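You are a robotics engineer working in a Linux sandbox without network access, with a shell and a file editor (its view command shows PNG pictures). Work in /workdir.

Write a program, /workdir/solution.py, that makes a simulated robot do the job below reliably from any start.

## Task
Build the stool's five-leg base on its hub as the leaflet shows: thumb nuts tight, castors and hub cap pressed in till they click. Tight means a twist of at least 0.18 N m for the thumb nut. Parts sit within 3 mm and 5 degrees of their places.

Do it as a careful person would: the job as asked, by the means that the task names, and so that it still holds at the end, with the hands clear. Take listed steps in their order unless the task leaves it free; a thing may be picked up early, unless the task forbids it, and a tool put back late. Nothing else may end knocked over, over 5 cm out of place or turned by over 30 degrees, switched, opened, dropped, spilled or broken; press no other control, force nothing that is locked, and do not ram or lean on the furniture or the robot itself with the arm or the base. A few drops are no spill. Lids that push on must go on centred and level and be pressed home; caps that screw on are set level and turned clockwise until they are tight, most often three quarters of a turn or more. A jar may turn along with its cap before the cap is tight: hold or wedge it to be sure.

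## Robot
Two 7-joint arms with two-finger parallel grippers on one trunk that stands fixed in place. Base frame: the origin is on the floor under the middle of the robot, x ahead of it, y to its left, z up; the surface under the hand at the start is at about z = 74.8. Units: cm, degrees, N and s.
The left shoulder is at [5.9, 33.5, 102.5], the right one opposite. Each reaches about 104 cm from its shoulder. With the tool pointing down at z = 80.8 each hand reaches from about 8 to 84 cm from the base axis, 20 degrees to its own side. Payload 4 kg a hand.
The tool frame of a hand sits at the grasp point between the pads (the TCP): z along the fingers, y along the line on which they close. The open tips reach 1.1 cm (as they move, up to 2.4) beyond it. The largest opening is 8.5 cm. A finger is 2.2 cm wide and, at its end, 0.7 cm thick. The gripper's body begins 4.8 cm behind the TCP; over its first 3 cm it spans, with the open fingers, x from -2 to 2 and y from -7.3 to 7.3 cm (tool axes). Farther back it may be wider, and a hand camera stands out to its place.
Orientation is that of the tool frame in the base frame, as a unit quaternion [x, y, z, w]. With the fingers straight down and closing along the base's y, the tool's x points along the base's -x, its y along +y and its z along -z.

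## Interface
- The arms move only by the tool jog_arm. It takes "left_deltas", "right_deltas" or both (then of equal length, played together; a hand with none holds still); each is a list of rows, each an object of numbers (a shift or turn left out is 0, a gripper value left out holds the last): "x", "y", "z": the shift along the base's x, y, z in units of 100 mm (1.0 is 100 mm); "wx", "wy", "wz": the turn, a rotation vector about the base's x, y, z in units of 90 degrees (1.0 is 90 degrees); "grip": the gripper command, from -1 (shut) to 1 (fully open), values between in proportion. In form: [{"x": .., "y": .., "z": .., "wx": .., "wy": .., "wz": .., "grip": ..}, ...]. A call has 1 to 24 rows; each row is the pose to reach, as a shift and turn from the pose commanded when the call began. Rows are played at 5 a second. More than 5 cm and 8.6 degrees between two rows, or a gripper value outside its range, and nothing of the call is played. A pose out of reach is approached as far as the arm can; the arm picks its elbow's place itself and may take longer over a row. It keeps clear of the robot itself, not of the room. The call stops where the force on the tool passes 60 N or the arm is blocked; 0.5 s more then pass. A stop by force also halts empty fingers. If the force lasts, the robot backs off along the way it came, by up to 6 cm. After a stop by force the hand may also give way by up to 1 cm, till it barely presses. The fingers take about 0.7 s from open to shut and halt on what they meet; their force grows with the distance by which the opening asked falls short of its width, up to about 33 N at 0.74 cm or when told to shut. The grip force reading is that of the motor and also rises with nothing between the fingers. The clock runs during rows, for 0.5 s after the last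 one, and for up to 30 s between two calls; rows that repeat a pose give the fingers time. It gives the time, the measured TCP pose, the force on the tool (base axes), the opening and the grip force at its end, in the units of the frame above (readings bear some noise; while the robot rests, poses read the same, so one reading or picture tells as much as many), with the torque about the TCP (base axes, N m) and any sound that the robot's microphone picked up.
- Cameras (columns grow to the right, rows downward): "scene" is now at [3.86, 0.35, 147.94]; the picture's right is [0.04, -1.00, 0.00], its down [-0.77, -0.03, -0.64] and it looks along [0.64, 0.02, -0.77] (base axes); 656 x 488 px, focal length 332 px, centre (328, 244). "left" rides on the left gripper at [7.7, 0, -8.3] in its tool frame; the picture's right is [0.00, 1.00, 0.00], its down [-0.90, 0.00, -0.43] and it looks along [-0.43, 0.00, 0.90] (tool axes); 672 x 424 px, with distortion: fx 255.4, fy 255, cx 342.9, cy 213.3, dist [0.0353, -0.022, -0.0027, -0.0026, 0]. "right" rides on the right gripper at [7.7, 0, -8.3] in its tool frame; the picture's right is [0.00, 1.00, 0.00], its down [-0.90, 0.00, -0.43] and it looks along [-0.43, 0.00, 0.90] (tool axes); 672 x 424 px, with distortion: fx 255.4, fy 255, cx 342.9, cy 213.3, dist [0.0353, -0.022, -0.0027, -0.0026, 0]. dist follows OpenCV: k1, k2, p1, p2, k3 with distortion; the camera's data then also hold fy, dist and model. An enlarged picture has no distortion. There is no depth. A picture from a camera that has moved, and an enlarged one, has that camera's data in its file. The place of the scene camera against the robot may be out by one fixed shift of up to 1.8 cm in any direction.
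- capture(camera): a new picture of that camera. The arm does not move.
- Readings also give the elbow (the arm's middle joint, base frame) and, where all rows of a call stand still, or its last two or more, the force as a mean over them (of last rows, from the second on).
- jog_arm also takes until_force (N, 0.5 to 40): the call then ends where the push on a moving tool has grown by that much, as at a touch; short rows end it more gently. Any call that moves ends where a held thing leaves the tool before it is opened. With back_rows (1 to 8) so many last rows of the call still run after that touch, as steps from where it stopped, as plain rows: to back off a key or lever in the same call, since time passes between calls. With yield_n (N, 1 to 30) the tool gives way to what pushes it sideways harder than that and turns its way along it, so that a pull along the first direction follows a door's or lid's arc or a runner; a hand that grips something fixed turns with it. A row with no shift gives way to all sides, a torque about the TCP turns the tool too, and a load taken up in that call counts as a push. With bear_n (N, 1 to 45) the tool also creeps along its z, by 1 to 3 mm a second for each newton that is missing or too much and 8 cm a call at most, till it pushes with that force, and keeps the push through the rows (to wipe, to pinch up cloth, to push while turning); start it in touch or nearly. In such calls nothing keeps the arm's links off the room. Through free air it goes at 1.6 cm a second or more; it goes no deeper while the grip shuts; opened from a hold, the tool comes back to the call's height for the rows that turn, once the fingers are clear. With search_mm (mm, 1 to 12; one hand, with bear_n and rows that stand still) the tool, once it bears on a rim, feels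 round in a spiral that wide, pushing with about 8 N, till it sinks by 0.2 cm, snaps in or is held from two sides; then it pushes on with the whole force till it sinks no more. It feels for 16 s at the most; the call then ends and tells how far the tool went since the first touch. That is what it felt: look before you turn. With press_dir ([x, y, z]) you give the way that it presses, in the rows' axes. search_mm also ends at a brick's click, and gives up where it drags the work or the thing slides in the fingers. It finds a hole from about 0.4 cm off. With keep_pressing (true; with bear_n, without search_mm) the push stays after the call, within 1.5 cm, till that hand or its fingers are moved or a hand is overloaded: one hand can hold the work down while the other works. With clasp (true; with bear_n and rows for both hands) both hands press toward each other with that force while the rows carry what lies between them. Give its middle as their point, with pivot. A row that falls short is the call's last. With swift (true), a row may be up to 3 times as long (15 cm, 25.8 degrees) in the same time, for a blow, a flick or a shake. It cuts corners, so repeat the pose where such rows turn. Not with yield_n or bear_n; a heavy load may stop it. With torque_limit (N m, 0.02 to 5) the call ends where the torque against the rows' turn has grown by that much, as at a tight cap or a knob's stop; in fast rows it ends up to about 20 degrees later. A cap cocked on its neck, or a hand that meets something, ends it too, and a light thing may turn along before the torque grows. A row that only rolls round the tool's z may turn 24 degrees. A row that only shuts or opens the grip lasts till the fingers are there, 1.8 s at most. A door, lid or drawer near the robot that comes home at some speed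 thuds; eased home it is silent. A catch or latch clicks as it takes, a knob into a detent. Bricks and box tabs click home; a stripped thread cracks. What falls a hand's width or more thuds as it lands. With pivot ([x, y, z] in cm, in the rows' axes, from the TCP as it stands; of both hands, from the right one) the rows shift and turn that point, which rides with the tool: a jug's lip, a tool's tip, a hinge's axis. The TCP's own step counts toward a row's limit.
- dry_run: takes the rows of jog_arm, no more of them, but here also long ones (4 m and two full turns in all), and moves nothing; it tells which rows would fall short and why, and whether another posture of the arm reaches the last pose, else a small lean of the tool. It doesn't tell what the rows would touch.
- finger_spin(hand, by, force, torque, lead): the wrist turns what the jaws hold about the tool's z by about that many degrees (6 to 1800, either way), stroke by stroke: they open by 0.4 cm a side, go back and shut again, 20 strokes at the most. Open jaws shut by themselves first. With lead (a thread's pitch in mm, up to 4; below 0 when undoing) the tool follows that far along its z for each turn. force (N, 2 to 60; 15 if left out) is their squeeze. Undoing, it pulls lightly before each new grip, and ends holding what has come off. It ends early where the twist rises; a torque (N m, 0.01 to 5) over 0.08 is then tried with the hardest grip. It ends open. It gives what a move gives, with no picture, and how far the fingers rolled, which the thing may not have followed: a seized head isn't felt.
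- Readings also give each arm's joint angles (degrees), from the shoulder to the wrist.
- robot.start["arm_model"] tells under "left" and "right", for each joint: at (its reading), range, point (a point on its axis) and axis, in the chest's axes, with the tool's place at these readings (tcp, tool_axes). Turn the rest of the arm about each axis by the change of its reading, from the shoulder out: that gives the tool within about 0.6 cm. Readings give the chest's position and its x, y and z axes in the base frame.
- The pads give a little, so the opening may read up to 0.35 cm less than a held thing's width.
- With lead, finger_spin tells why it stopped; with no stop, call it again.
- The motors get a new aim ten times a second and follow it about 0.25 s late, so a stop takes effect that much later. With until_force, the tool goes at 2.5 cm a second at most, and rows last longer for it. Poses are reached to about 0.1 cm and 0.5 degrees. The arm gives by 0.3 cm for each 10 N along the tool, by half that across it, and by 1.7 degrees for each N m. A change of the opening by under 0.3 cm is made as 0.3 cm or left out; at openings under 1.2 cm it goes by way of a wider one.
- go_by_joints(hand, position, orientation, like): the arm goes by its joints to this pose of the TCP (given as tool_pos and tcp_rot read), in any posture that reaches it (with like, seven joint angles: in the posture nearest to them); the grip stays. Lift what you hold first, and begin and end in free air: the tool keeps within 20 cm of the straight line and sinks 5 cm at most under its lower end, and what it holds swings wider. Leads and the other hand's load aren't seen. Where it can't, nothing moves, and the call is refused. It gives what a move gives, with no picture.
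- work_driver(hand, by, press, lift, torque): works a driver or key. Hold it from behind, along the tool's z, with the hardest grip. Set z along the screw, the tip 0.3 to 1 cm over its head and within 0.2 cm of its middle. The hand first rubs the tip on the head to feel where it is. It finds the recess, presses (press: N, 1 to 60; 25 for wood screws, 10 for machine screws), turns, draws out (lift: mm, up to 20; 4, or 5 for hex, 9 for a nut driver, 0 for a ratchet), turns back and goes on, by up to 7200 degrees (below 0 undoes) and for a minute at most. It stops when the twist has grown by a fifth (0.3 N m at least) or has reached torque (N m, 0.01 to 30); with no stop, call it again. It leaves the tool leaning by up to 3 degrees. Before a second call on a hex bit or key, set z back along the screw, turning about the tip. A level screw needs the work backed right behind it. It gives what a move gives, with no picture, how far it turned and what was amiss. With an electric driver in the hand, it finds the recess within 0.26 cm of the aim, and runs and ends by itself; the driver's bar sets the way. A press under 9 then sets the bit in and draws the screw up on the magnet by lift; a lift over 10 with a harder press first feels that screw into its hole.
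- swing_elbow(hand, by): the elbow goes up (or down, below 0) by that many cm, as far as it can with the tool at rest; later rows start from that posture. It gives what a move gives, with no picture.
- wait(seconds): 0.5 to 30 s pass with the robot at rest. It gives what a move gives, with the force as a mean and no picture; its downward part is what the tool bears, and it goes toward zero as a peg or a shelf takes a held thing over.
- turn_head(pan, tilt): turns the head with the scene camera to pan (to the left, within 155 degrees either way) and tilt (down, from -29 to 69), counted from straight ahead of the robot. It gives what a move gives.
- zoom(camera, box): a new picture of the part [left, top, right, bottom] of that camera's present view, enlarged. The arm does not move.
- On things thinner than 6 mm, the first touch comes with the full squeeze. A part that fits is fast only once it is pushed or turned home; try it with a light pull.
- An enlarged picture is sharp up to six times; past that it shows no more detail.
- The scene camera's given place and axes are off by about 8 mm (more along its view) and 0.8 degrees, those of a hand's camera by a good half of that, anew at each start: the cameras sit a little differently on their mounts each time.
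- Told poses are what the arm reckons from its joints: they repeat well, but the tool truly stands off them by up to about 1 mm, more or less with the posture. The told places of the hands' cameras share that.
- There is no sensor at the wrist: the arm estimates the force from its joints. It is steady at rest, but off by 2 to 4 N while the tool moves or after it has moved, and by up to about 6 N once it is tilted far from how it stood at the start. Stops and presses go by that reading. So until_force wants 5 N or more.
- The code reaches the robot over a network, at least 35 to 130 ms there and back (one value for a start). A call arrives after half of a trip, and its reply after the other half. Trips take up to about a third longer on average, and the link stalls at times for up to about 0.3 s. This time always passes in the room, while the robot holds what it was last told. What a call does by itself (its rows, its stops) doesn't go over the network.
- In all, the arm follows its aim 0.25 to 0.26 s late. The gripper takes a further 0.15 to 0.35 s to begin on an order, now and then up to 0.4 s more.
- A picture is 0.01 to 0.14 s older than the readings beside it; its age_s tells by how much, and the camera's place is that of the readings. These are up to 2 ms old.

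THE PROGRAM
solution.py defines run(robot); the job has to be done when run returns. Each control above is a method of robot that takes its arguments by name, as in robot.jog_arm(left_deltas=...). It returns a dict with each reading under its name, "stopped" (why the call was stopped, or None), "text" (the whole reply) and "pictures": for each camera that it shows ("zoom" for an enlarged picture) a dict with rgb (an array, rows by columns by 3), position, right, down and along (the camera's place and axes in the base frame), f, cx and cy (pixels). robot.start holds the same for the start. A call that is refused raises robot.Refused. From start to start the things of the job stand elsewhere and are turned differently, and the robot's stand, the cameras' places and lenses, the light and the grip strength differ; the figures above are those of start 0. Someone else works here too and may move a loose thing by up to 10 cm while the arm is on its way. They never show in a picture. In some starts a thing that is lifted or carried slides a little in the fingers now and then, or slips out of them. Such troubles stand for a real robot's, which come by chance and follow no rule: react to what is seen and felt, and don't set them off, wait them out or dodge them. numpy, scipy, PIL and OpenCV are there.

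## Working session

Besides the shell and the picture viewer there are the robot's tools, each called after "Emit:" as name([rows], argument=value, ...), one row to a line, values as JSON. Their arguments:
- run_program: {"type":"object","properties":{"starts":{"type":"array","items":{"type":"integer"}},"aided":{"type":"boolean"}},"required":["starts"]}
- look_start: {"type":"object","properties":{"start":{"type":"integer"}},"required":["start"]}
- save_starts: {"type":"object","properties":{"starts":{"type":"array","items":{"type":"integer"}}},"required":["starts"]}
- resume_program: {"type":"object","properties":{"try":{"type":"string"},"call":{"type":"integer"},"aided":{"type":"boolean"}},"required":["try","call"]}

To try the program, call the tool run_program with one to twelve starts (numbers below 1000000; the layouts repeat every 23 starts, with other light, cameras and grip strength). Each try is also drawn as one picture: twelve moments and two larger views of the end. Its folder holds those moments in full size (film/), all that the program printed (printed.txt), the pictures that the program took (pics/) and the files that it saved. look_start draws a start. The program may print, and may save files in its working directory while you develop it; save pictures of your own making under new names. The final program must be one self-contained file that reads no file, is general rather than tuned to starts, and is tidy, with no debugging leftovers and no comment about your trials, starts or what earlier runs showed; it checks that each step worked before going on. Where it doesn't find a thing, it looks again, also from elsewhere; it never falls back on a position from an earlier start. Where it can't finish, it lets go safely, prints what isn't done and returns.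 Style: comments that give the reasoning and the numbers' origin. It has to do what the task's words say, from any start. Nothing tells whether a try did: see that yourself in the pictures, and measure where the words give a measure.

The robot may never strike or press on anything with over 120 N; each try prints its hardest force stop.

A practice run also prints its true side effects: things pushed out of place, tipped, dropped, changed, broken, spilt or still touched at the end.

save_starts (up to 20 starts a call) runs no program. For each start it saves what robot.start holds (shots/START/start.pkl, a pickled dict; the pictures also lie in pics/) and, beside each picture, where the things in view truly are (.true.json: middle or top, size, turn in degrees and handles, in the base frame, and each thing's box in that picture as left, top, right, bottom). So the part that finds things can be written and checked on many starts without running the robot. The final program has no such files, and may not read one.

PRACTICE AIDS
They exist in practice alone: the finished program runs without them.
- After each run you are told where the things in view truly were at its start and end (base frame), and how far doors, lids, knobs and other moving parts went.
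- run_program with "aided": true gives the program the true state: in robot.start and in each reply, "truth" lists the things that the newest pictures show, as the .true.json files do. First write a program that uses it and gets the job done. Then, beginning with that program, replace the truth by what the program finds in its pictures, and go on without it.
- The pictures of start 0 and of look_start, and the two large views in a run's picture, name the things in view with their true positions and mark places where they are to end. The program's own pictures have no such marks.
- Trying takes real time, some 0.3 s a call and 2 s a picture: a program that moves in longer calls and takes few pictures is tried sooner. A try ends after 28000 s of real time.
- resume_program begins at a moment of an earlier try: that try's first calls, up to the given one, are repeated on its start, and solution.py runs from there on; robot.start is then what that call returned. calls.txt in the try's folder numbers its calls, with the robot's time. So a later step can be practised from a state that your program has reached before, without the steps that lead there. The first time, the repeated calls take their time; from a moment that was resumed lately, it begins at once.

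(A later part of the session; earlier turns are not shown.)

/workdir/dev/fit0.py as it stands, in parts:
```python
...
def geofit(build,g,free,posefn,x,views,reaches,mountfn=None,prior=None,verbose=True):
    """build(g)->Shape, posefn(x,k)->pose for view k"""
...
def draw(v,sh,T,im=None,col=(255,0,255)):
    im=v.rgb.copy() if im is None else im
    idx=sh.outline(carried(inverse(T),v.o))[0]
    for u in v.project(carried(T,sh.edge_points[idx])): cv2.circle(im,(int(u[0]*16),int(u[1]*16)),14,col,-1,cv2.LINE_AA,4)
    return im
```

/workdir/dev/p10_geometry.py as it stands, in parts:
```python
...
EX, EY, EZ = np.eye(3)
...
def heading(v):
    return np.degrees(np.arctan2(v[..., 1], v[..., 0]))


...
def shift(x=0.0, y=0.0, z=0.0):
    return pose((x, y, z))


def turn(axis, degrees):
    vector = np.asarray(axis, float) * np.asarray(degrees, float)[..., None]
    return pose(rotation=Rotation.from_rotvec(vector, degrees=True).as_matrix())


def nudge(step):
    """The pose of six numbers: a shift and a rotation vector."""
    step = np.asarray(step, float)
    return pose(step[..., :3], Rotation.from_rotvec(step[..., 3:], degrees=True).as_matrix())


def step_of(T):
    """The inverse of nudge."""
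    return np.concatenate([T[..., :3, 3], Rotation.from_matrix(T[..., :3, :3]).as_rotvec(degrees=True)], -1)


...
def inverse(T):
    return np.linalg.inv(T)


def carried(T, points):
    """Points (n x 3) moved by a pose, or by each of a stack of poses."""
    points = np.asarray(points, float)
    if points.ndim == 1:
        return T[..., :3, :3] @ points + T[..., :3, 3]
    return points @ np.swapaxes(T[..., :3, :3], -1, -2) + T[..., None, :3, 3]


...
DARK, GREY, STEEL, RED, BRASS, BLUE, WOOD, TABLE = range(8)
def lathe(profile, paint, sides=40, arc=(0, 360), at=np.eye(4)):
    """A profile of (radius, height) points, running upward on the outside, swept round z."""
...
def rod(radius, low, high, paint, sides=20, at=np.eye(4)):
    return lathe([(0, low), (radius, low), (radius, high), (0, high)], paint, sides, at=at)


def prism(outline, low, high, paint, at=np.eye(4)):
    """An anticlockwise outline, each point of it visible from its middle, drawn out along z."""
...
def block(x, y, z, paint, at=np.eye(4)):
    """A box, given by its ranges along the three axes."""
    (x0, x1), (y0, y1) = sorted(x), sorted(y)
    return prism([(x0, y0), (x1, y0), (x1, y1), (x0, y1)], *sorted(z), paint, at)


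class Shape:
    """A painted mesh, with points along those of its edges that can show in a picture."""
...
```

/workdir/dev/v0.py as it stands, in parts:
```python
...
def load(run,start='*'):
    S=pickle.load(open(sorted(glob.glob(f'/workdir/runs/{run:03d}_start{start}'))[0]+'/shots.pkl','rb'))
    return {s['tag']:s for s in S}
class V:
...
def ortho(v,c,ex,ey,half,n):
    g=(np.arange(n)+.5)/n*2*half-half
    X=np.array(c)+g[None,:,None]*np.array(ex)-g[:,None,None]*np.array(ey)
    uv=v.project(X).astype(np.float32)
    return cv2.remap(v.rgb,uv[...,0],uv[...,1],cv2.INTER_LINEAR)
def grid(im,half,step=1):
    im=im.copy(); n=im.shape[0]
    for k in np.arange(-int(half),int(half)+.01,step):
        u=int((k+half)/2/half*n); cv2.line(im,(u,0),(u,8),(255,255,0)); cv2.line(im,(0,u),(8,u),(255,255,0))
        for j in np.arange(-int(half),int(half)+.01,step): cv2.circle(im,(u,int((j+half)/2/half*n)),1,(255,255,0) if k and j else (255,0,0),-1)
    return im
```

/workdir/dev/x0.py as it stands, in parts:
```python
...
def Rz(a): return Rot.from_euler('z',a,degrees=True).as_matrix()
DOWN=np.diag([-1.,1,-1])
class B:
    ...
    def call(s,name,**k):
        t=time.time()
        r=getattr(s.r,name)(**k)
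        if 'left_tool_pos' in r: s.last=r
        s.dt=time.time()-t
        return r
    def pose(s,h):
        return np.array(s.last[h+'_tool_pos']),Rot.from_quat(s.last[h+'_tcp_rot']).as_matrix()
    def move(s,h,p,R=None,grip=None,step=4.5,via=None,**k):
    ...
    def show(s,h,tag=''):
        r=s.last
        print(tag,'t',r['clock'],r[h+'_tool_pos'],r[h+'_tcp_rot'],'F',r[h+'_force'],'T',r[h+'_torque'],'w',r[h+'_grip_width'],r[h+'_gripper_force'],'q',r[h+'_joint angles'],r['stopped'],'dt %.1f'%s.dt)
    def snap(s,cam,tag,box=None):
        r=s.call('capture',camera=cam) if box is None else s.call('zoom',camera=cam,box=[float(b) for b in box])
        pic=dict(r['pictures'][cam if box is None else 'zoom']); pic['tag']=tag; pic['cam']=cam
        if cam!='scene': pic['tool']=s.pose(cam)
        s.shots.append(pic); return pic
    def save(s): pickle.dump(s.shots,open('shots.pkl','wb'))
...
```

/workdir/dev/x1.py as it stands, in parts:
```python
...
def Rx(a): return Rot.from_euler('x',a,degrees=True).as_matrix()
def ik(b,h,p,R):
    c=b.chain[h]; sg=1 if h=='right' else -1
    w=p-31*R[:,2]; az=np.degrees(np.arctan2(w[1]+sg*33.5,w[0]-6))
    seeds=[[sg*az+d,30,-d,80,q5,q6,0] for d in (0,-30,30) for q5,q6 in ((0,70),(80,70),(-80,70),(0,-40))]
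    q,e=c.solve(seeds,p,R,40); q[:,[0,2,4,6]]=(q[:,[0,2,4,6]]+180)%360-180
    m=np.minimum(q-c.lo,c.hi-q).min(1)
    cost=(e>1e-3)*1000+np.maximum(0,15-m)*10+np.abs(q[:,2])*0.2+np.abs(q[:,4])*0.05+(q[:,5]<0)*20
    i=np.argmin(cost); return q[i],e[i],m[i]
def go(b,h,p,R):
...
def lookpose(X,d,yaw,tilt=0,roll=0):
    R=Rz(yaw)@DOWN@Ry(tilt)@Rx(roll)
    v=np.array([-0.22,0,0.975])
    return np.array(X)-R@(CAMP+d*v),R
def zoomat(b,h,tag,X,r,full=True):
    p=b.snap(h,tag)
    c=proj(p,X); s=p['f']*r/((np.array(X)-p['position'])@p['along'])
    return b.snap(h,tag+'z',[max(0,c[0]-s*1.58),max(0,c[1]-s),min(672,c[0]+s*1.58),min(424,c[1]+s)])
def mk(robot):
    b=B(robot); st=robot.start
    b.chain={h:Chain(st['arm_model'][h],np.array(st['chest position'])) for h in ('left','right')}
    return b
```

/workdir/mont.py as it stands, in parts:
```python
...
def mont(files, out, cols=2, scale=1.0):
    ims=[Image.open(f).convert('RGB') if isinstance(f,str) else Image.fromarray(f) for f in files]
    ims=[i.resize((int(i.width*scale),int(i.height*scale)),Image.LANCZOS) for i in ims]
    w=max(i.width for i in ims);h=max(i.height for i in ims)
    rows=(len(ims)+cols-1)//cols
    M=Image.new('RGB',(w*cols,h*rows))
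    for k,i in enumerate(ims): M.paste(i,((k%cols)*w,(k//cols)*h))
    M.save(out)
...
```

View /workdir/tmp/a.png

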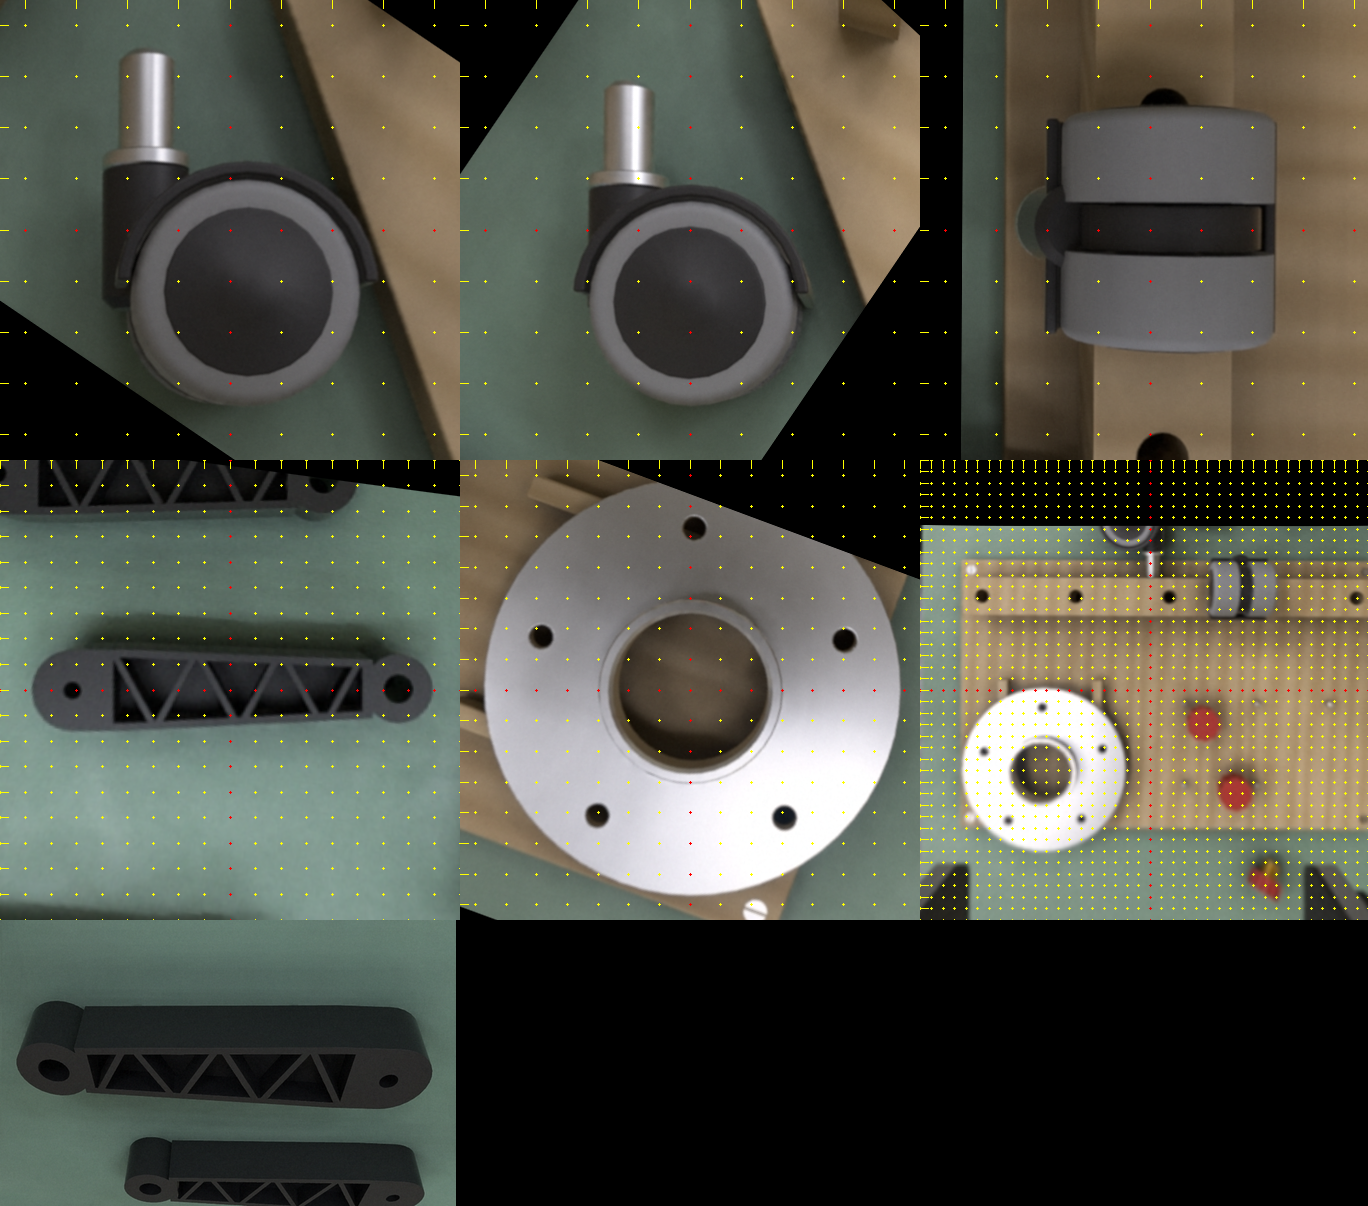

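```bash
cd /workdir; cat > dev/models0.py <<'EOF'
AX=turn(EX,-90)
def castor(g):
    r,w,gap,rc,e=g['r'],g['w'],g['gap'],g['rc'],g['e']
    half=[(g['rg'],0),(g['rg'],gap),(r,gap),(r,w-e),(r-e*0.3,w-e*0.3),(r-e,w),(rc,w),(0,g['dome'])]
    pa=[DARK,GREY,GREY,GREY,GREY,GREY,DARK]
    prof=[(a,-b) for a,b in half[:0:-1]]+half[1:]; paint=pa[:0:-1]+pa
    St=shift(-g['off'])
    return Shape([lathe(prof,paint,32,at=AX),
      lathe([(g['hi'],-g['hw']),(g['ho'],-g['hw']),(g['ho'],g['hw']),(g['hi'],g['hw']),(g['hi'],-g['hw'])],DARK,14,(g['a0'],g['a1']),AX),
      lathe([(0,-g['tip']),(g['rs']-.1,-g['tip']),(g['rs'],-g['tip']+.12),(g['rs'],-g['c0']),(g['rn'],-g['c0']),(g['rn'],-g['c1']),(g['rn'],-g['n1']),(0,-g['n1'])],[STEEL]*5+[DARK]*2,20,at=St)],0.31)
def nut(g):
    a=np.radians(np.arange(40)*9.); rr=np.tile([g['r0'],g['r1'],g['r2'],g['r1']],10)
    return Shape([prism(np.c_[rr*np.cos(a),rr*np.sin(a)],g['hb'],g['h'],RED),rod(g['rb'],0,g['hb'],BRASS)],0.29)
def leg(g):
    L=g['L']; a=np.radians(np.linspace(90,270,13))
    out=[(g['r0']*np.cos(t),g['r0']*np.sin(t)) for t in a]+[(g['x0'],-g['r0']),(g['x1'],-g['w1']),(g['x1'],g['w1']),(g['x0'],g['r0'])]
    return Shape([prism(out,0,g['h'],DARK),rod(g['r1'],0,g['h'],DARK,24,shift(L)),rod(g['q0'],g['h']-.1,g['h']+.005,STEEL,12),rod(g['q1'],g['h']-.1,g['h']+.005,STEEL,12,shift(L))],0.33)
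def ring(g):
    return Shape([lathe([(g['ri'],0),(g['R'],0),(g['R'],g['t']),(g['ro'],g['t']),(g['ro'],g['h']),(g['ri'],g['h']),(g['ri'],0)],STEEL,60)]+[rod(g['q'],.1,g['t']+.005,DARK,14,turn(EZ,72*k)@shift(g['Rs'])) for k in range(5)],0.5)
EOF
cat > tmp/a.py <<'EOF'
exec(open('dev/fit0.py').read()); exec(open('dev/models0.py').read())
S=load(4); cal=pickle.load(open('tmp/cal4.pkl','rb'))
def vw(t): return V(S[t],cal[S[t]['cam']][4:])
def job(build,g,free,groups,reaches):
    vs=[];T0=[];gi=[]
    for j,(pre,T,z) in enumerate(groups):
        for t in S:
            if t.startswith(pre) and t.endswith('z')==z: vs.append(vw(t));T0.append(T);gi.append(j)
    n=len(groups)
    pf=lambda x,k:shift(*x[6*n+3*k:6*n+3*k+3])@T0[k]@nudge(x[6*gi[k]:6*gi[k]+6])
    pr=lambda p:np.r_[p[:6*n]*1e-3,p[6*n:6*n+3*len(vs)]*0.3]
    g,x=geofit(build,g,[],pf,np.zeros(6*n+3*len(vs)),vs,reaches[:3],None,pr,False)
    g,x=geofit(build,g,free,pf,x,vs,reaches[3:],None,pr,False)
    print(g)
    for j in range(n): T=pf(x,gi.index(j)); print(T[:3,3],T[:3,2],heading(T[:3,0]))
    print(np.abs(x[6*n:]).max())
    return [draw(v,build(g),pf(x,k)) for k,v in enumerate(vs)]
g=dict(r=2.02,w=2.08,gap=.42,rc=1.48,e=.25,rg=1.75,dome=2.2,hi=2.1,ho=2.3,hw=2.0,a0=5,a1=175,off=1.62,tip=4.85,rs=.5,c0=2.98,c1=2.7,rn=.8,n1=-.1)
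Tc=shift(62.6,-10,76.2)@turn(EZ,124)@turn(EX,90)@shift(0,0,1.4)
Tu=shift(56.6,-19.3,78.1)@turn(EZ,-90)@shift(0,0,1.4)
a=job(castor,g,[k for k in g if k not in('dome',)],[('castor_',Tc,True),('castor4_',Tu,True)],[.4,.3,.2,.15,.1,.07,.05])
g=dict(r0=1.3,r1=1.25,r2=1.13,hb=1.1,h=2.4,rb=.6)
b=job(nut,g,[k for k in g if k!='h'],[('nut_',shift(54.3,-30.2,74.8)@turn(EZ,26),True),('nut5_',shift(60.1,-43.9,75.1)@turn(EZ,-80)@turn(EY,65)@shift(0,0,-1.2),True)],[.5,.4,.3,.2,.1,.07,.05])
g=dict(L=12.8,r0=1.6,r1=1.35,x0=1.6,x1=11.8,w1=1.2,h=2.4,q0=.35,q1=.55)
c=job(leg,g,[k for k in g if k!='h'],[('leg_',shift(48.9,37.1,74)@turn(EZ,-82)@shift(-6.25),True)],[.4,.3,.2,.15,.1,.07,.05])
g=dict(ri=2.45,R=6.8,t=.4,ro=2.9,h=1.2,q=.38,Rs=5.2)
d=job(ring,g,[k for k in g if k!='t'],[('ring_',shift(41.1,-34.4,75.6)@turn(EZ,-70+18),True)],[.4,.3,.2,.15,.1,.07,.05])
mont([a[2],a[3],a[7],b[3],b[5],c[3],c[1],d[3],d[2]],'tmp/a.png',3,0.7)
EOF
time python3 tmp/a.py 2>&1 | grep -v Warn
```

```text
{'r': 2.014, 'w': 2.167, 'gap': 0.466, 'rc': 1.477, 'e': 0.266, 'rg': 1.771, 'dome': 2.2, 'hi': 2.0, 'ho': 2.3, 'hw': 2.072, 'a0': 5.598, 'a1': 174.089, 'off': 1.699, 'tip': 4.749, 'rs': 0.547, 'c0': 2.839, 'c1': 2.561, 'rn': 0.836, 'n1': -0.043}
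[63.807 -9.167 76.17 ] [0.834 0.552 0.002] 123.52331186007912
[ 56.674 -19.516  79.554] [ 0.004 -0.067  0.998] -90.5280959503607
0.034838089967850046
{'r0': 1.362, 'r1': 1.337, 'r2': 1.244, 'hb': 1.182, 'h': 2.4, 'rb': 0.691}
[ 54.416 -30.265  74.684] [ 0.001 -0.004  1.   ] 25.733685084959824
[ 60.838 -43.059  74.444] [-0.52  -0.743  0.422] -51.94105453366481
0.1392199725367149
{'L': 12.816, 'r0': 1.596, 'r1': 1.346, 'x0': 1.983, 'x1': 11.808, 'w1': 1.145, 'h': 2.4, 'q0': 0.343, 'q1': 0.576}
[48.018 43.253 73.922] [0.001 0.004 1.   ] -81.70637581842892
0.10780221677127153
{'ri': 3.666, 'R': 10.154, 't': 0.4, 'ro': 4.265, 'h': 1.366, 'q': 0.538, 'Rs': 7.764}
[ 43.264 -34.717  65.497] [ 0.001 -0.002  1.   ] -52.664283659318585
5.888660018187609
real	0m7.255s
user	0m12.523s
sys	0m0.121s
```

View /workdir/tmp/a.png

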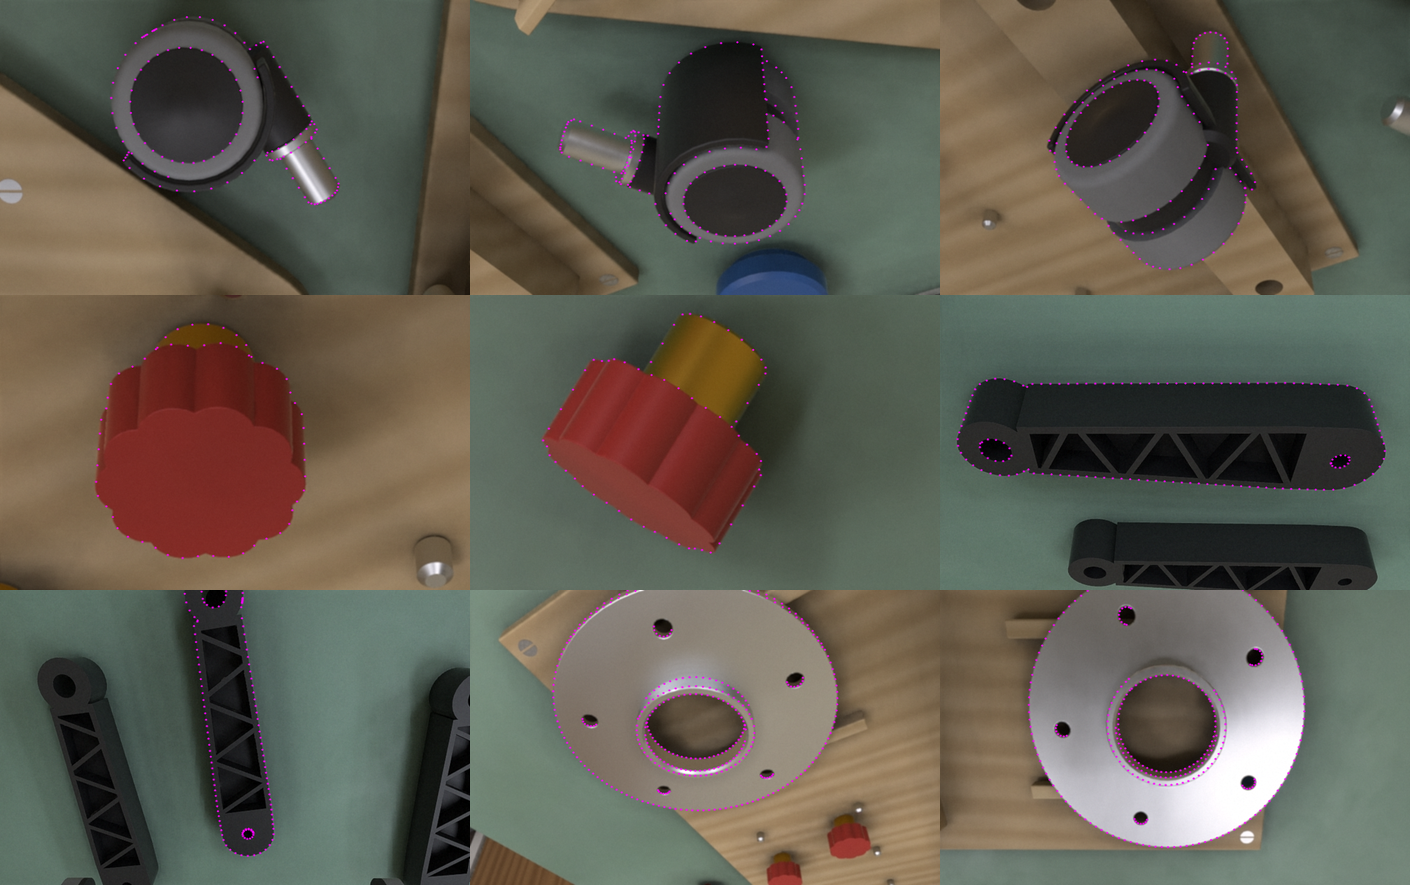

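```bash
cd /workdir; cat >> dev/x1.py <<'EOF'
import sys
sys.stdout=open('log.txt','w',buffering=1)
def grip(b,h,w):
    r=b.call('jog_arm',**{h+'_deltas':[{'grip':float(np.clip(w/4.25-1,-1,1))}]}); b.show(h,'grip %.1f'%w); return r
EOF
cat dev/x0.py dev/k0.py dev/x1.py > solution.py; cat >> solution.py <<'EOF'
def run(robot):
    b=mk(robot)
    go(b,'left',[35,50,105],Rz(90)@DOWN)
    for name,X,r in (('cap',[72.5,-12,75],3),):
        for yaw,tilt in ((0,0),(-90,0),(-50,-20),(-150,0)):
            p,R=lookpose(X,21,yaw,tilt)
            if go(b,'right',p,R): zoomat(b,'right',f'{name}_{yaw}_{tilt}',X,r)
    go(b,'right',[50,-10,98],Rz(-90)@DOWN)
    for w in (8.5,6,4,2.5,1.2,0):
        grip(b,'right',w); b.snap('right',f'fing{w}'); b.shots[-1]['w']=b.last['right_grip_width']
    # the left camera looks at the right gripper from the side
    Rl=np.array([[0,0,1.],[-1,0,0],[0,-1,0]]).T
    Rl=Rx(-25)@Rl
    for yaw in (-90,-180):
        go(b,'right',[48,-12,92],Rz(yaw)@DOWN)
        go(b,'left',[48,14,102],Rl)
        for w in (8.5,3):
            grip(b,'right',w); b.snap('left',f'side{yaw}_{w}'); b.shots[-1]['other']=b.pose('right')
    go(b,'left',[35,50,105],Rz(90)@DOWN)
    go(b,'right',[40,-52,85],Rz(-90)@DOWN)
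    for w in (8.5,4.4,2.5,0):
        b.move('right',[40,-50,77.5]); grip(b,'right',w)
        r=b.move('right',[40,-50,74],step=0.3,until_force=6); b.show('right','touch'); print(r['text'].split('\n')[0])
    b.move('right',[40,-50,90]); grip(b,'right',8.5)
    p,R=lookpose([80,4,88],30,0,0); 
    go(b,'right',[55,-30,105],Rz(-30)@DOWN)
    b.snap('scene','scene')
    b.snap('scene','leaf',[358,168,400,200])
    b.snap('scene','leaf2',[325,168,365,200])
    b.snap('scene','leaf3',[255,168,295,200])
    b.save()
EOF
```

```text
(no output)
```

Emit:
run_program(starts=[0], aided=true)

```text
start 0: the program ran to its end; ended at 68 s after 57 calls; force stops 0; side effects: none; picture: runs/005_start0/film.png
truly, at the start (base frame, cm): stool leg middle [46.6, 23.7, 75.2], turned 179.0 degrees; stool leg middle [35.6, 41.8, 75.2], turned -84.0 degrees; stool leg middle [48.9, 37.1, 75.2], turned -82.0 degrees; stool leg middle [56.9, 41.2, 75.2], turned -83.0 degrees; stool leg middle [74.1, 36.5, 75.2], turned 31.0 degrees; clamp ring middle [41.1, -34.4, 76.2], turned -70.0 degrees; thumb nut middle [70.1, -2.1, 75.2], turned 72.0 degrees; stool castor middle [62.6, -10.0, 76.2], turned 124.0 degrees; thumb nut middle [54.3, -30.2, 76.0], turned 26.0 degrees; stool castor middle [48.6, -15.0, 76.4], turned 178.0 degrees; thumb nut middle [56.9, -35.8, 76.0], turned -86.0 degrees; stool castor middle [56.6, 11.8, 77.4], turned -139.0 degrees; thumb nut middle [80.4, -31.5, 75.2], turned 94.0 degrees; stool castor middle [56.6, -19.3, 78.1], turned -90.0 degrees; thumb nut middle [60.1, -43.9, 75.1], turned -52.0 degrees; stool castor middle [72.7, -22.9, 76.2], turned 70.0 degrees
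truly, at the end (base frame, cm): stool leg middle [46.6, 23.7, 75.2], turned 179.0 degrees; stool leg middle [35.6, 41.8, 75.2], turned -84.0 degrees; stool leg middle [48.9, 37.1, 75.2], turned -82.0 degrees; stool leg middle [56.9, 41.2, 75.2], turned -83.0 degrees; stool leg middle [74.1, 36.5, 75.2], turned 31.0 degrees; clamp ring middle [41.1, -34.4, 76.2], turned -70.0 degrees; thumb nut middle [70.1, -2.1, 75.2], turned 72.0 degrees; stool castor middle [62.6, -10.0, 76.2], turned 124.0 degrees; thumb nut middle [54.3, -30.2, 76.0], turned 26.0 degrees; stool castor middle [48.6, -15.0, 76.4], turned 178.0 degrees; thumb nut middle [56.9, -35.8, 76.0], turned -86.0 degrees; stool castor middle [56.6, 11.8, 77.4], turned -139.0 degrees; thumb nut middle [80.4, -31.5, 75.2], turned 94.0 degrees; stool castor middle [56.6, -19.3, 78.1], turned -90.0 degrees; thumb nut middle [60.1, -43.9, 75.1], turned -52.0 degrees; stool castor middle [72.7, -22.9, 76.2], turned 70.0 degrees
```

```bash
cd /workdir; grep -E "touch|refus|grip" -A0 runs/005_start0/log.txt | cut -c1-260; cat > tmp/a.py <<'EOF'
exec(open('dev/fit0.py').read())
S=load(5); cal=pickle.load(open('tmp/cal4.pkl','rb'))
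def vw(t): return V(S[t],cal[S[t]['cam']][4:])
ims=[]
for t,ax in (('side-90_8.5',1),('side-90_3',1),('side-180_8.5',0)):
    p,R=S[t]['other']; ims.append(grid(ortho(vw(t),p-8*R[:,2],R[:,ax],-R[:,2],13,460),13))
ims+=[S['leaf']['rgb'][:460,100:560],S['leaf2']['rgb'][:460,100:560],S['cap_-50_-20z']['rgb'][:460,100:560]]
mont(ims,'tmp/a.png',3)
EOF
python3 tmp/a.py
```

```text
refused it found no way there; nothing moved [ 18.  73.  11.  11. -10.  96. 165.] 0.027337893670813636 9.151745048551177
--
grip 8.5 t 18.1 [50.05, -10.0, 98.0] [0.706, 0.708, 0.002, -0.001] F [2.5, -0.2, -4.2] T [0.21, 0.37, 0.07] w 8.51 0.0 q [25.8, 28.4, -2.4, 81.2, 1.1, 70.3, 61.8] None dt 0.3
grip 6.0 t 19.4 [50.05, -10.0, 98.0] [0.706, 0.708, 0.002, -0.001] F [2.4, -0.3, -4.0] T [0.22, 0.36, 0.07] w 6.05 0.1 q [25.8, 28.4, -2.4, 81.2, 1.1, 70.3, 61.8] None dt 0.4
grip 4.0 t 20.6 [50.05, -10.0, 98.0] [0.706, 0.708, 0.002, -0.001] F [2.5, -0.2, -4.0] T [0.21, 0.36, 0.07] w 4.05 0.1 q [25.8, 28.4, -2.4, 81.2, 1.1, 70.3, 61.8] None dt 0.4
grip 2.5 t 21.8 [50.05, -10.0, 98.0] [0.706, 0.708, 0.002, -0.001] F [2.5, -0.1, -4.0] T [0.2, 0.36, 0.07] w 2.53 0.0 q [25.8, 28.4, -2.4, 81.2, 1.1, 70.3, 61.8] None dt 0.4
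grip 1.2 t 23.0 [50.05, -10.0, 98.0] [0.706, 0.708, 0.002, -0.001] F [2.4, -0.2, -4.1] T [0.22, 0.34, 0.07] w 1.23 0.1 q [25.8, 28.4, -2.4, 81.2, 1.1, 70.3, 61.8] None dt 0.4
grip 0.0 t 24.2 [50.05, -10.0, 98.0] [0.706, 0.708, 0.002, -0.001] F [2.3, -0.1, -4.0] T [0.21, 0.34, 0.07] w 0.0 24.1 q [25.8, 28.4, -2.4, 81.2, 1.1, 70.3, 61.8] None dt 0.4
--
refused it found no way there; nothing moved [-39.  76. -41. 105. -64.  81. 160.] 1.8216427856213625e-15 15.116039418223124
grip 8.5 t 27.4 [48.0, -12.0, 92.0] [0.706, 0.708, 0.001, -0.001] F [1.8, -2.1, -1.9] T [0.58, 0.09, -0.06] w 8.51 0.1 q [24.4, 28.6, -2.8, 93.0, 1.4, 58.2, 62.4] None dt 0.5
grip 3.0 t 28.8 [48.0, -12.0, 91.99] [0.706, 0.708, 0.001, -0.001] F [1.7, -2.2, -1.9] T [0.59, 0.08, -0.07] w 3.04 0.0 q [24.4, 28.6, -2.8, 93.0, 1.4, 58.2, 62.4] None dt 0.3
--
refused it found no way there; nothing moved [-39.  76. -41. 105. -64.  81. 160.] 1.8216427856213625e-15 15.116039418223124
grip 8.5 t 35.6 [48.0, -12.03, 91.99] [1.0, 0.0, -0.001, -0.002] F [-0.1, 0.6, -2.9] T [0.06, 0.08, 0.04] w 8.51 0.0 q [27.0, 28.6, 1.2, 93.0, -0.9, 58.4, -25.5] None dt 0.4
grip 3.0 t 37.2 [48.0, -12.03, 91.99] [1.0, 0.0, -0.001, -0.002] F [-0.1, 0.5, -2.9] T [0.09, 0.08, 0.04] w 2.99 0.2 q [27.0, 28.6, 1.2, 93.0, -0.9, 58.4, -25.5] None dt 0.4
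--
grip 8.5 t 48.5 [39.96, -49.98, 77.45] [0.707, 0.707, 0.0, 0.001] F [0.2, 0.2, -2.4] T [0.11, -0.02, -0.09] w 8.51 0.1 q [-27.8, 35.4, -1.4, 119.0, 1.9, 25.4, 114.9] None dt 0.4
touch t 51.1 [40.03, -50.03, 75.07] [0.707, 0.707, 0.001, 0.0] F [1.8, 0.6, 0.5] T [0.03, 0.29, -0.05] w 8.51 0.0 q [-27.8, 38.9, -1.4, 119.4, 2.4, 21.6, 114.5] stopped in row 10 (right hand): the force on the tool changed by as much as was asked; the commande
--
grip 4.4 t 53.4 [39.99, -50.0, 77.5] [0.707, 0.707, 0.001, 0.002] F [1.3, -0.8, -2.9] T [0.34, 0.06, -0.09] w 4.44 0.1 q [-28.1, 35.4, -1.8, 119.1, 2.5, 25.4, 114.4] None dt 0.4
touch t 55.2 [40.01, -49.99, 76.18] [0.707, 0.707, 0.0, 0.001] F [0.7, 2.6, -0.2] T [-0.19, 0.18, 0.12] w 4.44 0.2 q [-28.0, 37.3, -1.8, 119.3, 2.8, 23.4, 114.0] stopped in row 6 (right hand): the force on the tool changed by as much as was asked; the commande
--
grip 2.5 t 57.1 [39.95, -49.97, 77.56] [0.707, 0.707, 0.001, 0.002] F [0.7, 0.8, -3.0] T [0.03, 0.1, -0.04] w 2.55 0.0 q [-28.3, 35.3, -2.1, 119.2, 2.8, 25.3, 114.0] None dt 0.3
touch t 58.8 [40.0, -50.01, 76.39] [0.707, 0.707, 0.001, 0.002] F [0.5, -0.9, 0.7] T [0.17, 0.04, -0.19] w 2.53 0.1 q [-28.3, 37.0, -2.1, 119.3, 3.1, 23.5, 113.7] stopped in row 6 (right hand): the force on the tool changed by as much as was asked; the command
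--
grip 0.0 t 60.7 [39.97, -49.96, 77.51] [0.707, 0.707, -0.002, -0.001] F [-0.2, -0.9, -2.8] T [0.31, -0.06, -0.08] w 0.0 23.8 q [-28.0, 35.5, -2.1, 118.8, 3.3, 25.9, 113.4] None dt 0.4
touch t 62.4 [40.03, -49.98, 76.4] [0.707, 0.707, -0.002, -0.001] F [0.9, -1.9, 2.2] T [0.43, 0.11, -0.21] w 0.0 23.2 q [-28.0, 37.1, -2.0, 119.0, 3.5, 24.1, 113.2] stopped in row 6 (right hand): the force on the tool changed by as much as was asked; the comma
--
grip 8.5 t 65.2 [39.95, -49.98, 89.95] [0.707, 0.708, -0.002, 0.001] F [0.3, 0.0, -2.2] T [0.0, -0.04, -0.08] w 8.51 0.0 q [-30.3, 20.5, -4.8, 111.6, 2.6, 48.1, 114.1] None dt 0.4
```

View /workdir/tmp/a.png

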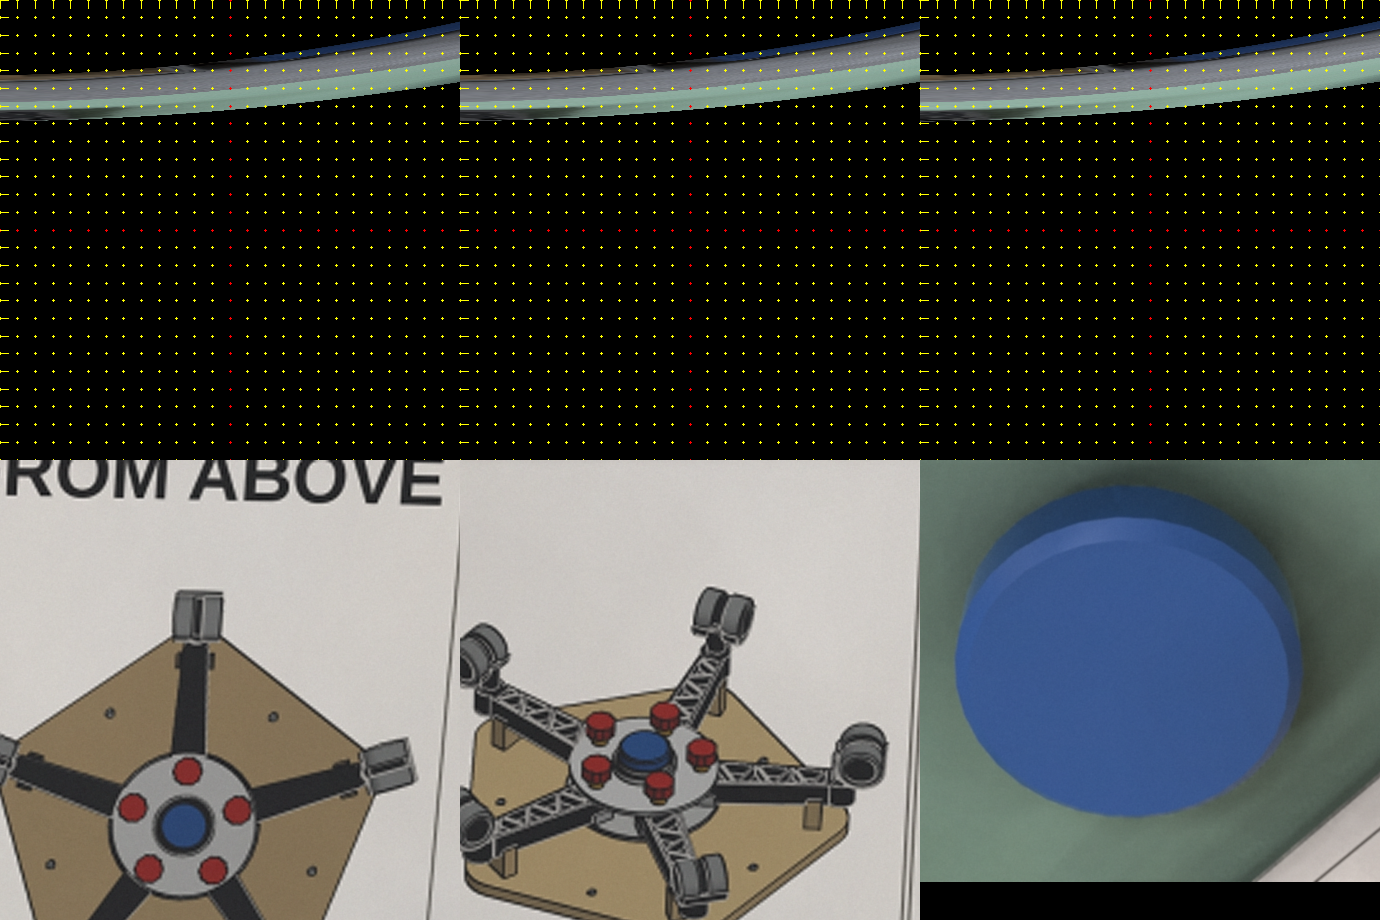

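```bash
cd /workdir; cat >> dev/models0.py <<'EOF'
def kit(g):
    P=[block((-g['L'],g['L']),(g['y0'],g['y1']),(0,.8),WOOD),block((-g['rl'],g['rl']),(-g['rw'],g['rw']),(.8,g['rh']),STEEL)]
    P+=[rod(g['q'],1,g['rh']+.005,DARK,14,shift(k*g['d'])) for k in range(-2,3)]
    return Shape(P,0.77)
def jig(g):
    out=[]
    for k in range(5):
        c=(g['a']-g['rc'])/np.cos(np.radians(36))*turn(EZ,72*k)[:2,0]
        out+=[c+g['rc']*turn(EZ,72*k+t)[:2,0] for t in (-36,-18,0,18,36)]
    P=[prism(out,0,1.2,WOOD)]
    for k in range(5):
        A=turn(EZ,72*k)
        P.append(block((g['c0'],g['c1']),(-g['cw'],g['cw']),(1.2,3.6),STEEL,A))
        for s in (1,-1): P.append(block((g['c0'],g['c1']),(s*g['w0'],s*g['w1']),(3.6,g['ch']),STEEL,A))
    return Shape(P,0.41)
def cap(g):
    return Shape([lathe([(0,0),(g['rp'],0),(g['rp'],g['h0']),(g['R'],g['h0']),(g['R'],g['h1']),(g['rt'],g['h']),(0,g['h'])],BLUE,32)])
EOF
cat > tmp/a.py <<'EOF'
exec(open('dev/fit0.py').read()); exec(open('dev/models0.py').read())
S=load(4); S5=load(5); cal=pickle.load(open('tmp/cal4.pkl','rb'))
def vw(s): return V(s,cal[s['cam']][4:])
vs=[vw(s) for t,s in S.items() if t.startswith('kit_') and not t.endswith('z')]
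pf=lambda x,k:shift(x[0],x[1],74)@turn(EZ,x[2])
g=dict(L=17.8,y0=-20,y1=3.2,rl=17,rw=1.4,rh=3.2,q=.6,d=7.5)
g,x=geofit(kit,g,list(g),pf,[51.5,-19.7,0],vs,[1,1,.8,.6,.4,.3,.2])
vs2=[vw(s) for t,s in S.items() if s['cam']=='right' and not t.endswith('z')]
def med(vs,c,half,n,ex=[1,0,0],ey=[0,1,0]):
    A=[]
    for v in vs:
        if np.linalg.norm(v.o[:2]-c[:2])<22: A.append(ortho(v,c,ex,ey,half,n))
    A=np.array(A).astype(float); A[A.sum(-1)==0]=np.nan
    return grid(np.nan_to_num(np.nanmedian(A,0)).astype(np.uint8),half,5)
ims=[draw(vs[1],kit(g),pf(x,0)),med(vs2,np.array([x[0],x[1]-10,75.4]),20,600)[60:484]]
vs=[vw(s) for t,s in S.items() if t.startswith('hub_right') and not t.endswith('z')]
g=dict(a=15.7,rc=2.5,c0=14.5,c1=15.9,cw=1.6,w0=1.4,w1=1.8,ch=4.8)
g,x=geofit(jig,g,list(g),pf,[50.08,4.47,-0.3],vs,[.5,.4,.3,.3,.2,.2])
ims+=[draw(vs[6],jig(g),pf(x,0))]
vs=[vw(s) for t,s in S5.items() if t.startswith('cap') and t.endswith('z')]
g=dict(rp=1.85,h0=.8,R=2.4,h1=1.6,rt=2.15,h=1.8)
g,x=geofit(cap,g,['R','h0','h1','rt'],pf,[72.5,-12,0],vs,[.5,.4,.3,.3,.2,.1])
ims+=[draw(vs[2],cap(g),pf(x,0))]
mont(ims,'tmp/a.png',2)
EOF
time python3 tmp/a.py 2>&1 | grep -v -i "Warn\|nan"
```

```text
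med res mm 0.290 x [ 51.628 -20.067  -0.347] {'L': 18.004, 'y0': -20.001, 'y1': 3.313, 'rl': 16.538, 'rw': 1.512, 'rh': 3.263, 'q': 0.436, 'd': 7.503}
med res mm 0.265 x [50.082  4.475 -0.349] {'a': 15.772, 'rc': 2.946, 'c0': 14.884, 'c1': 16.33, 'cw': 1.667, 'w0': 1.404, 'w1': 1.726, 'ch': 4.492}
med res mm 0.054 x [ 72.606 -12.047  10.709] {'R': 2.352, 'h0': 0.875, 'h1': 1.712, 'rt': 2.15}
real	0m6.570s
user	0m5.609s
sys	0m1.037s
```

View /workdir/tmp/a.png

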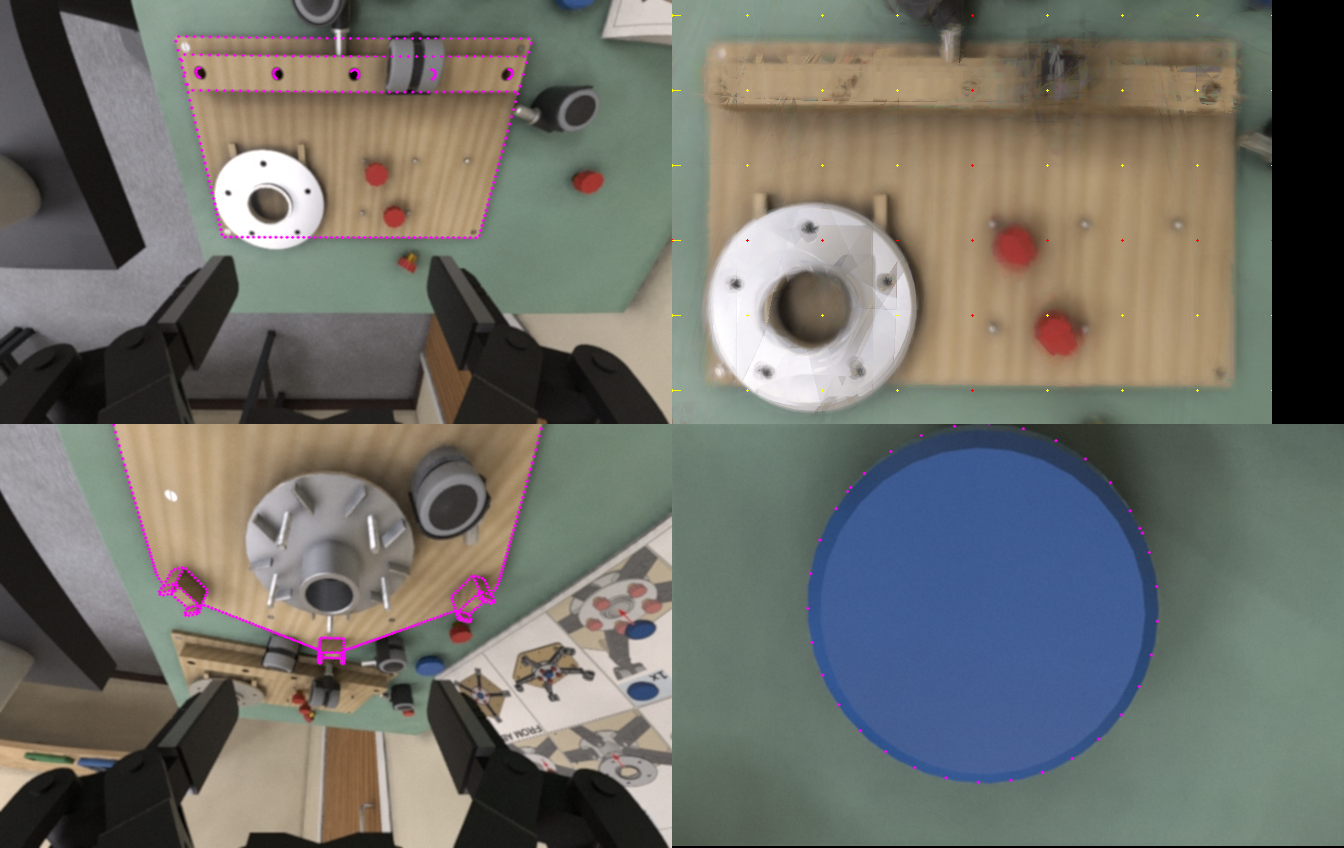

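```bash
cd /workdir; cat > dev/x2.py <<'EOF'
_proj=proj
exec(open('/workdir/dev/fit0.py').read()); exec(open('/workdir/dev/models0.py').read())
cal=pickle.load(open('/workdir/tmp/cal4.pkl','rb'))
GC=dict(r=2.0,w=2.16,gap=.46,rc=1.475,e=.26,rg=1.77,dome=2.2,hi=2.05,ho=2.3,hw=2.07,a0=5.7,a1=174.3,off=1.7,tip=4.77,rs=.545,c0=2.85,c1=2.56,rn=.83,n1=-.04)
GN=dict(r0=1.33,r1=1.305,r2=1.215,hb=1.19,h=2.4,rb=.68)
GL=dict(L=12.8,r0=1.6,r1=1.35,x0=2.0,x1=11.8,w1=1.145,h=2.4,q0=.345,q1=.575)
GR=dict(ri=2.45,R=6.8,t=.45,ro=2.86,h=1.2,q=.36,Rs=5.2)
GP=dict(rp=1.85,h0=.87,R=2.35,h1=1.65,rt=2.15,h=1.8)
SH=dict(castor=castor(GC),nut=nut(GN),leg=leg(GL),ring=ring(GR),cap=cap(GP))
def tool(b,h): p,R=b.pose(h); return pose(p,R)
def mv(b,h,T,tag='',**k):
    r=b.move(h,T[:3,3],T[:3,:3],**k); b.show(h,tag)
    ex={a:c for a,c in r.items() if not a.startswith(('left','right','chest','head')) and a not in('text','pictures','clock','stopped')}
    if ex: print('   ',ex)
    return r
def goT(b,h,T): return go(b,h,T[:3,3],T[:3,:3])
def fitv(b,h,name,T,tag,r=4,reaches=(.4,.3,.2,.1,.07),sig=(.03,.003)):
    sh=SH[name]; pic=zoomat(b,h,tag,carried(T,sh.middle),r); v=V(pic,cal[h][4:])
    g,x=geofit(lambda g:sh,{},[],lambda x,k:T@nudge(x),np.zeros(6),[v],reaches,None,lambda p:p*np.repeat(sig,3),False)
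    print('fit',tag,x.round(2)); T=T@nudge(x); b.shots.append(dict(tag=tag+'d',rgb=draw(v,sh,T))); return T
def axes(y,z,p): return pose(p,np.stack([np.cross(y,z),y,z],1))
def press(b,h,tag,n=1,**k):
    r=b.call('jog_arm',**{h+'_deltas':[{}]*n},**k); b.show(h,tag)
    print('   ',{a:c for a,c in r.items() if not a.startswith(('left','right','chest','head')) and a not in('text','pictures','clock','stopped')}); return r
def up(z): return shift(0,0,z)
EOF
cat dev/x0.py dev/k0.py dev/x1.py dev/x2.py > solution.py; cat >> solution.py <<'EOF'
def run(robot):
    b=mk(robot); h='right'
    go(b,'left',[35,50,105],Rz(90)@DOWN)
    T=shift(63.807,-9.167,76.17)@turn(EZ,123.5)@turn(EX,90)
    G=axes(EX,-EY,[-.12,.45,-.5])
    if (T@G)[0,0]<0: G=G@turn(EZ,180)
    goT(b,h,up(10)@T@G); grip(b,h,6.5)
    mv(b,h,T@G,'down',step=1.5,until_force=8); grip(b,h,0)
    mv(b,h,up(12)@T@G,'lift')
    Tn=fitv(b,h,'castor',tool(b,h)@inverse(G),'A'); G=inverse(Tn)@tool(b,h)
    T=shift(45,-50,76.2)@turn(EZ,180)@turn(EX,90)
    goT(b,h,up(12)@T@G)
    mv(b,h,up(1)@T@G); mv(b,h,up(-.3)@T@G,'set',step=.3,until_force=6); grip(b,h,6.5)
    mv(b,h,up(8)@T@G)
    T=fitv(b,h,'castor',T,'B')
    th=np.radians(45); z=-EY*np.cos(th)-EZ*np.sin(th)
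    G=axes(EX,z,[-.12,.55,-.4])
    if (G[:3,0]@-EZ)<0: G=G@turn(EZ,180)
    print(T@G)
    goT(b,h,up(12)@T@G@shift(0,0,-5)); mv(b,h,T@G@shift(0,0,-5)); mv(b,h,T@G,'in',step=1.5,until_force=8); grip(b,h,0)
    mv(b,h,up(15)@T@G,'lift')
    Tn=fitv(b,h,'castor',tool(b,h)@inverse(G),'C'); G=inverse(Tn)@tool(b,h)
    b.snap('scene','sc1')
    K=shift(51.628,-20.067,74)@turn(EZ,-.347)
    H=K@shift(-7.5-.2,0,3.26)
    best=[]
    for yaw in range(0,360,15):
        Tg=H@turn(EZ,yaw)@shift(1.7,0,2.85); W=Tg@G
        q,e,m=ik(b,h,W[:3,3],W[:3,:3]); best.append((yaw,round(heading(W[:3,2])),q.round(),round(e,3),round(m)))
    for x in best: print(x)
    yaw=[x[0] for x in best if abs(x[1]-60)<8][0]
    Tg=H@turn(EZ,yaw)@shift(1.7,0,2.85)
    goT(b,h,up(12)@Tg@G); mv(b,h,up(3)@Tg@G)
    Tn=fitv(b,h,'castor',tool(b,h)@inverse(G),'D',5); G=inverse(Tn)@tool(b,h)
    b.snap('scene','sc2',[380,240,500,330])
    mv(b,h,up(2.2)@Tg@G); mv(b,h,up(-.3)@Tg@G,'ins',step=.3,until_force=6); print('rest',step_of(inverse(Tg)@tool(b,h)@inverse(G)))
    press(b,h,'search',bear_n=10,search_mm=5,press_dir=[0,0,-1]); print('rest',step_of(inverse(Tg)@tool(b,h)@inverse(G)))
    b.snap(h,'E')
    grip(b,h,6.5); mv(b,h,tool(b,h)@shift(0,0,-6)); mv(b,h,up(8)@tool(b,h))
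    T=fitv(b,h,'castor',Tg,'F',5)
    b.save()
EOF
```

```text
(no output)
```

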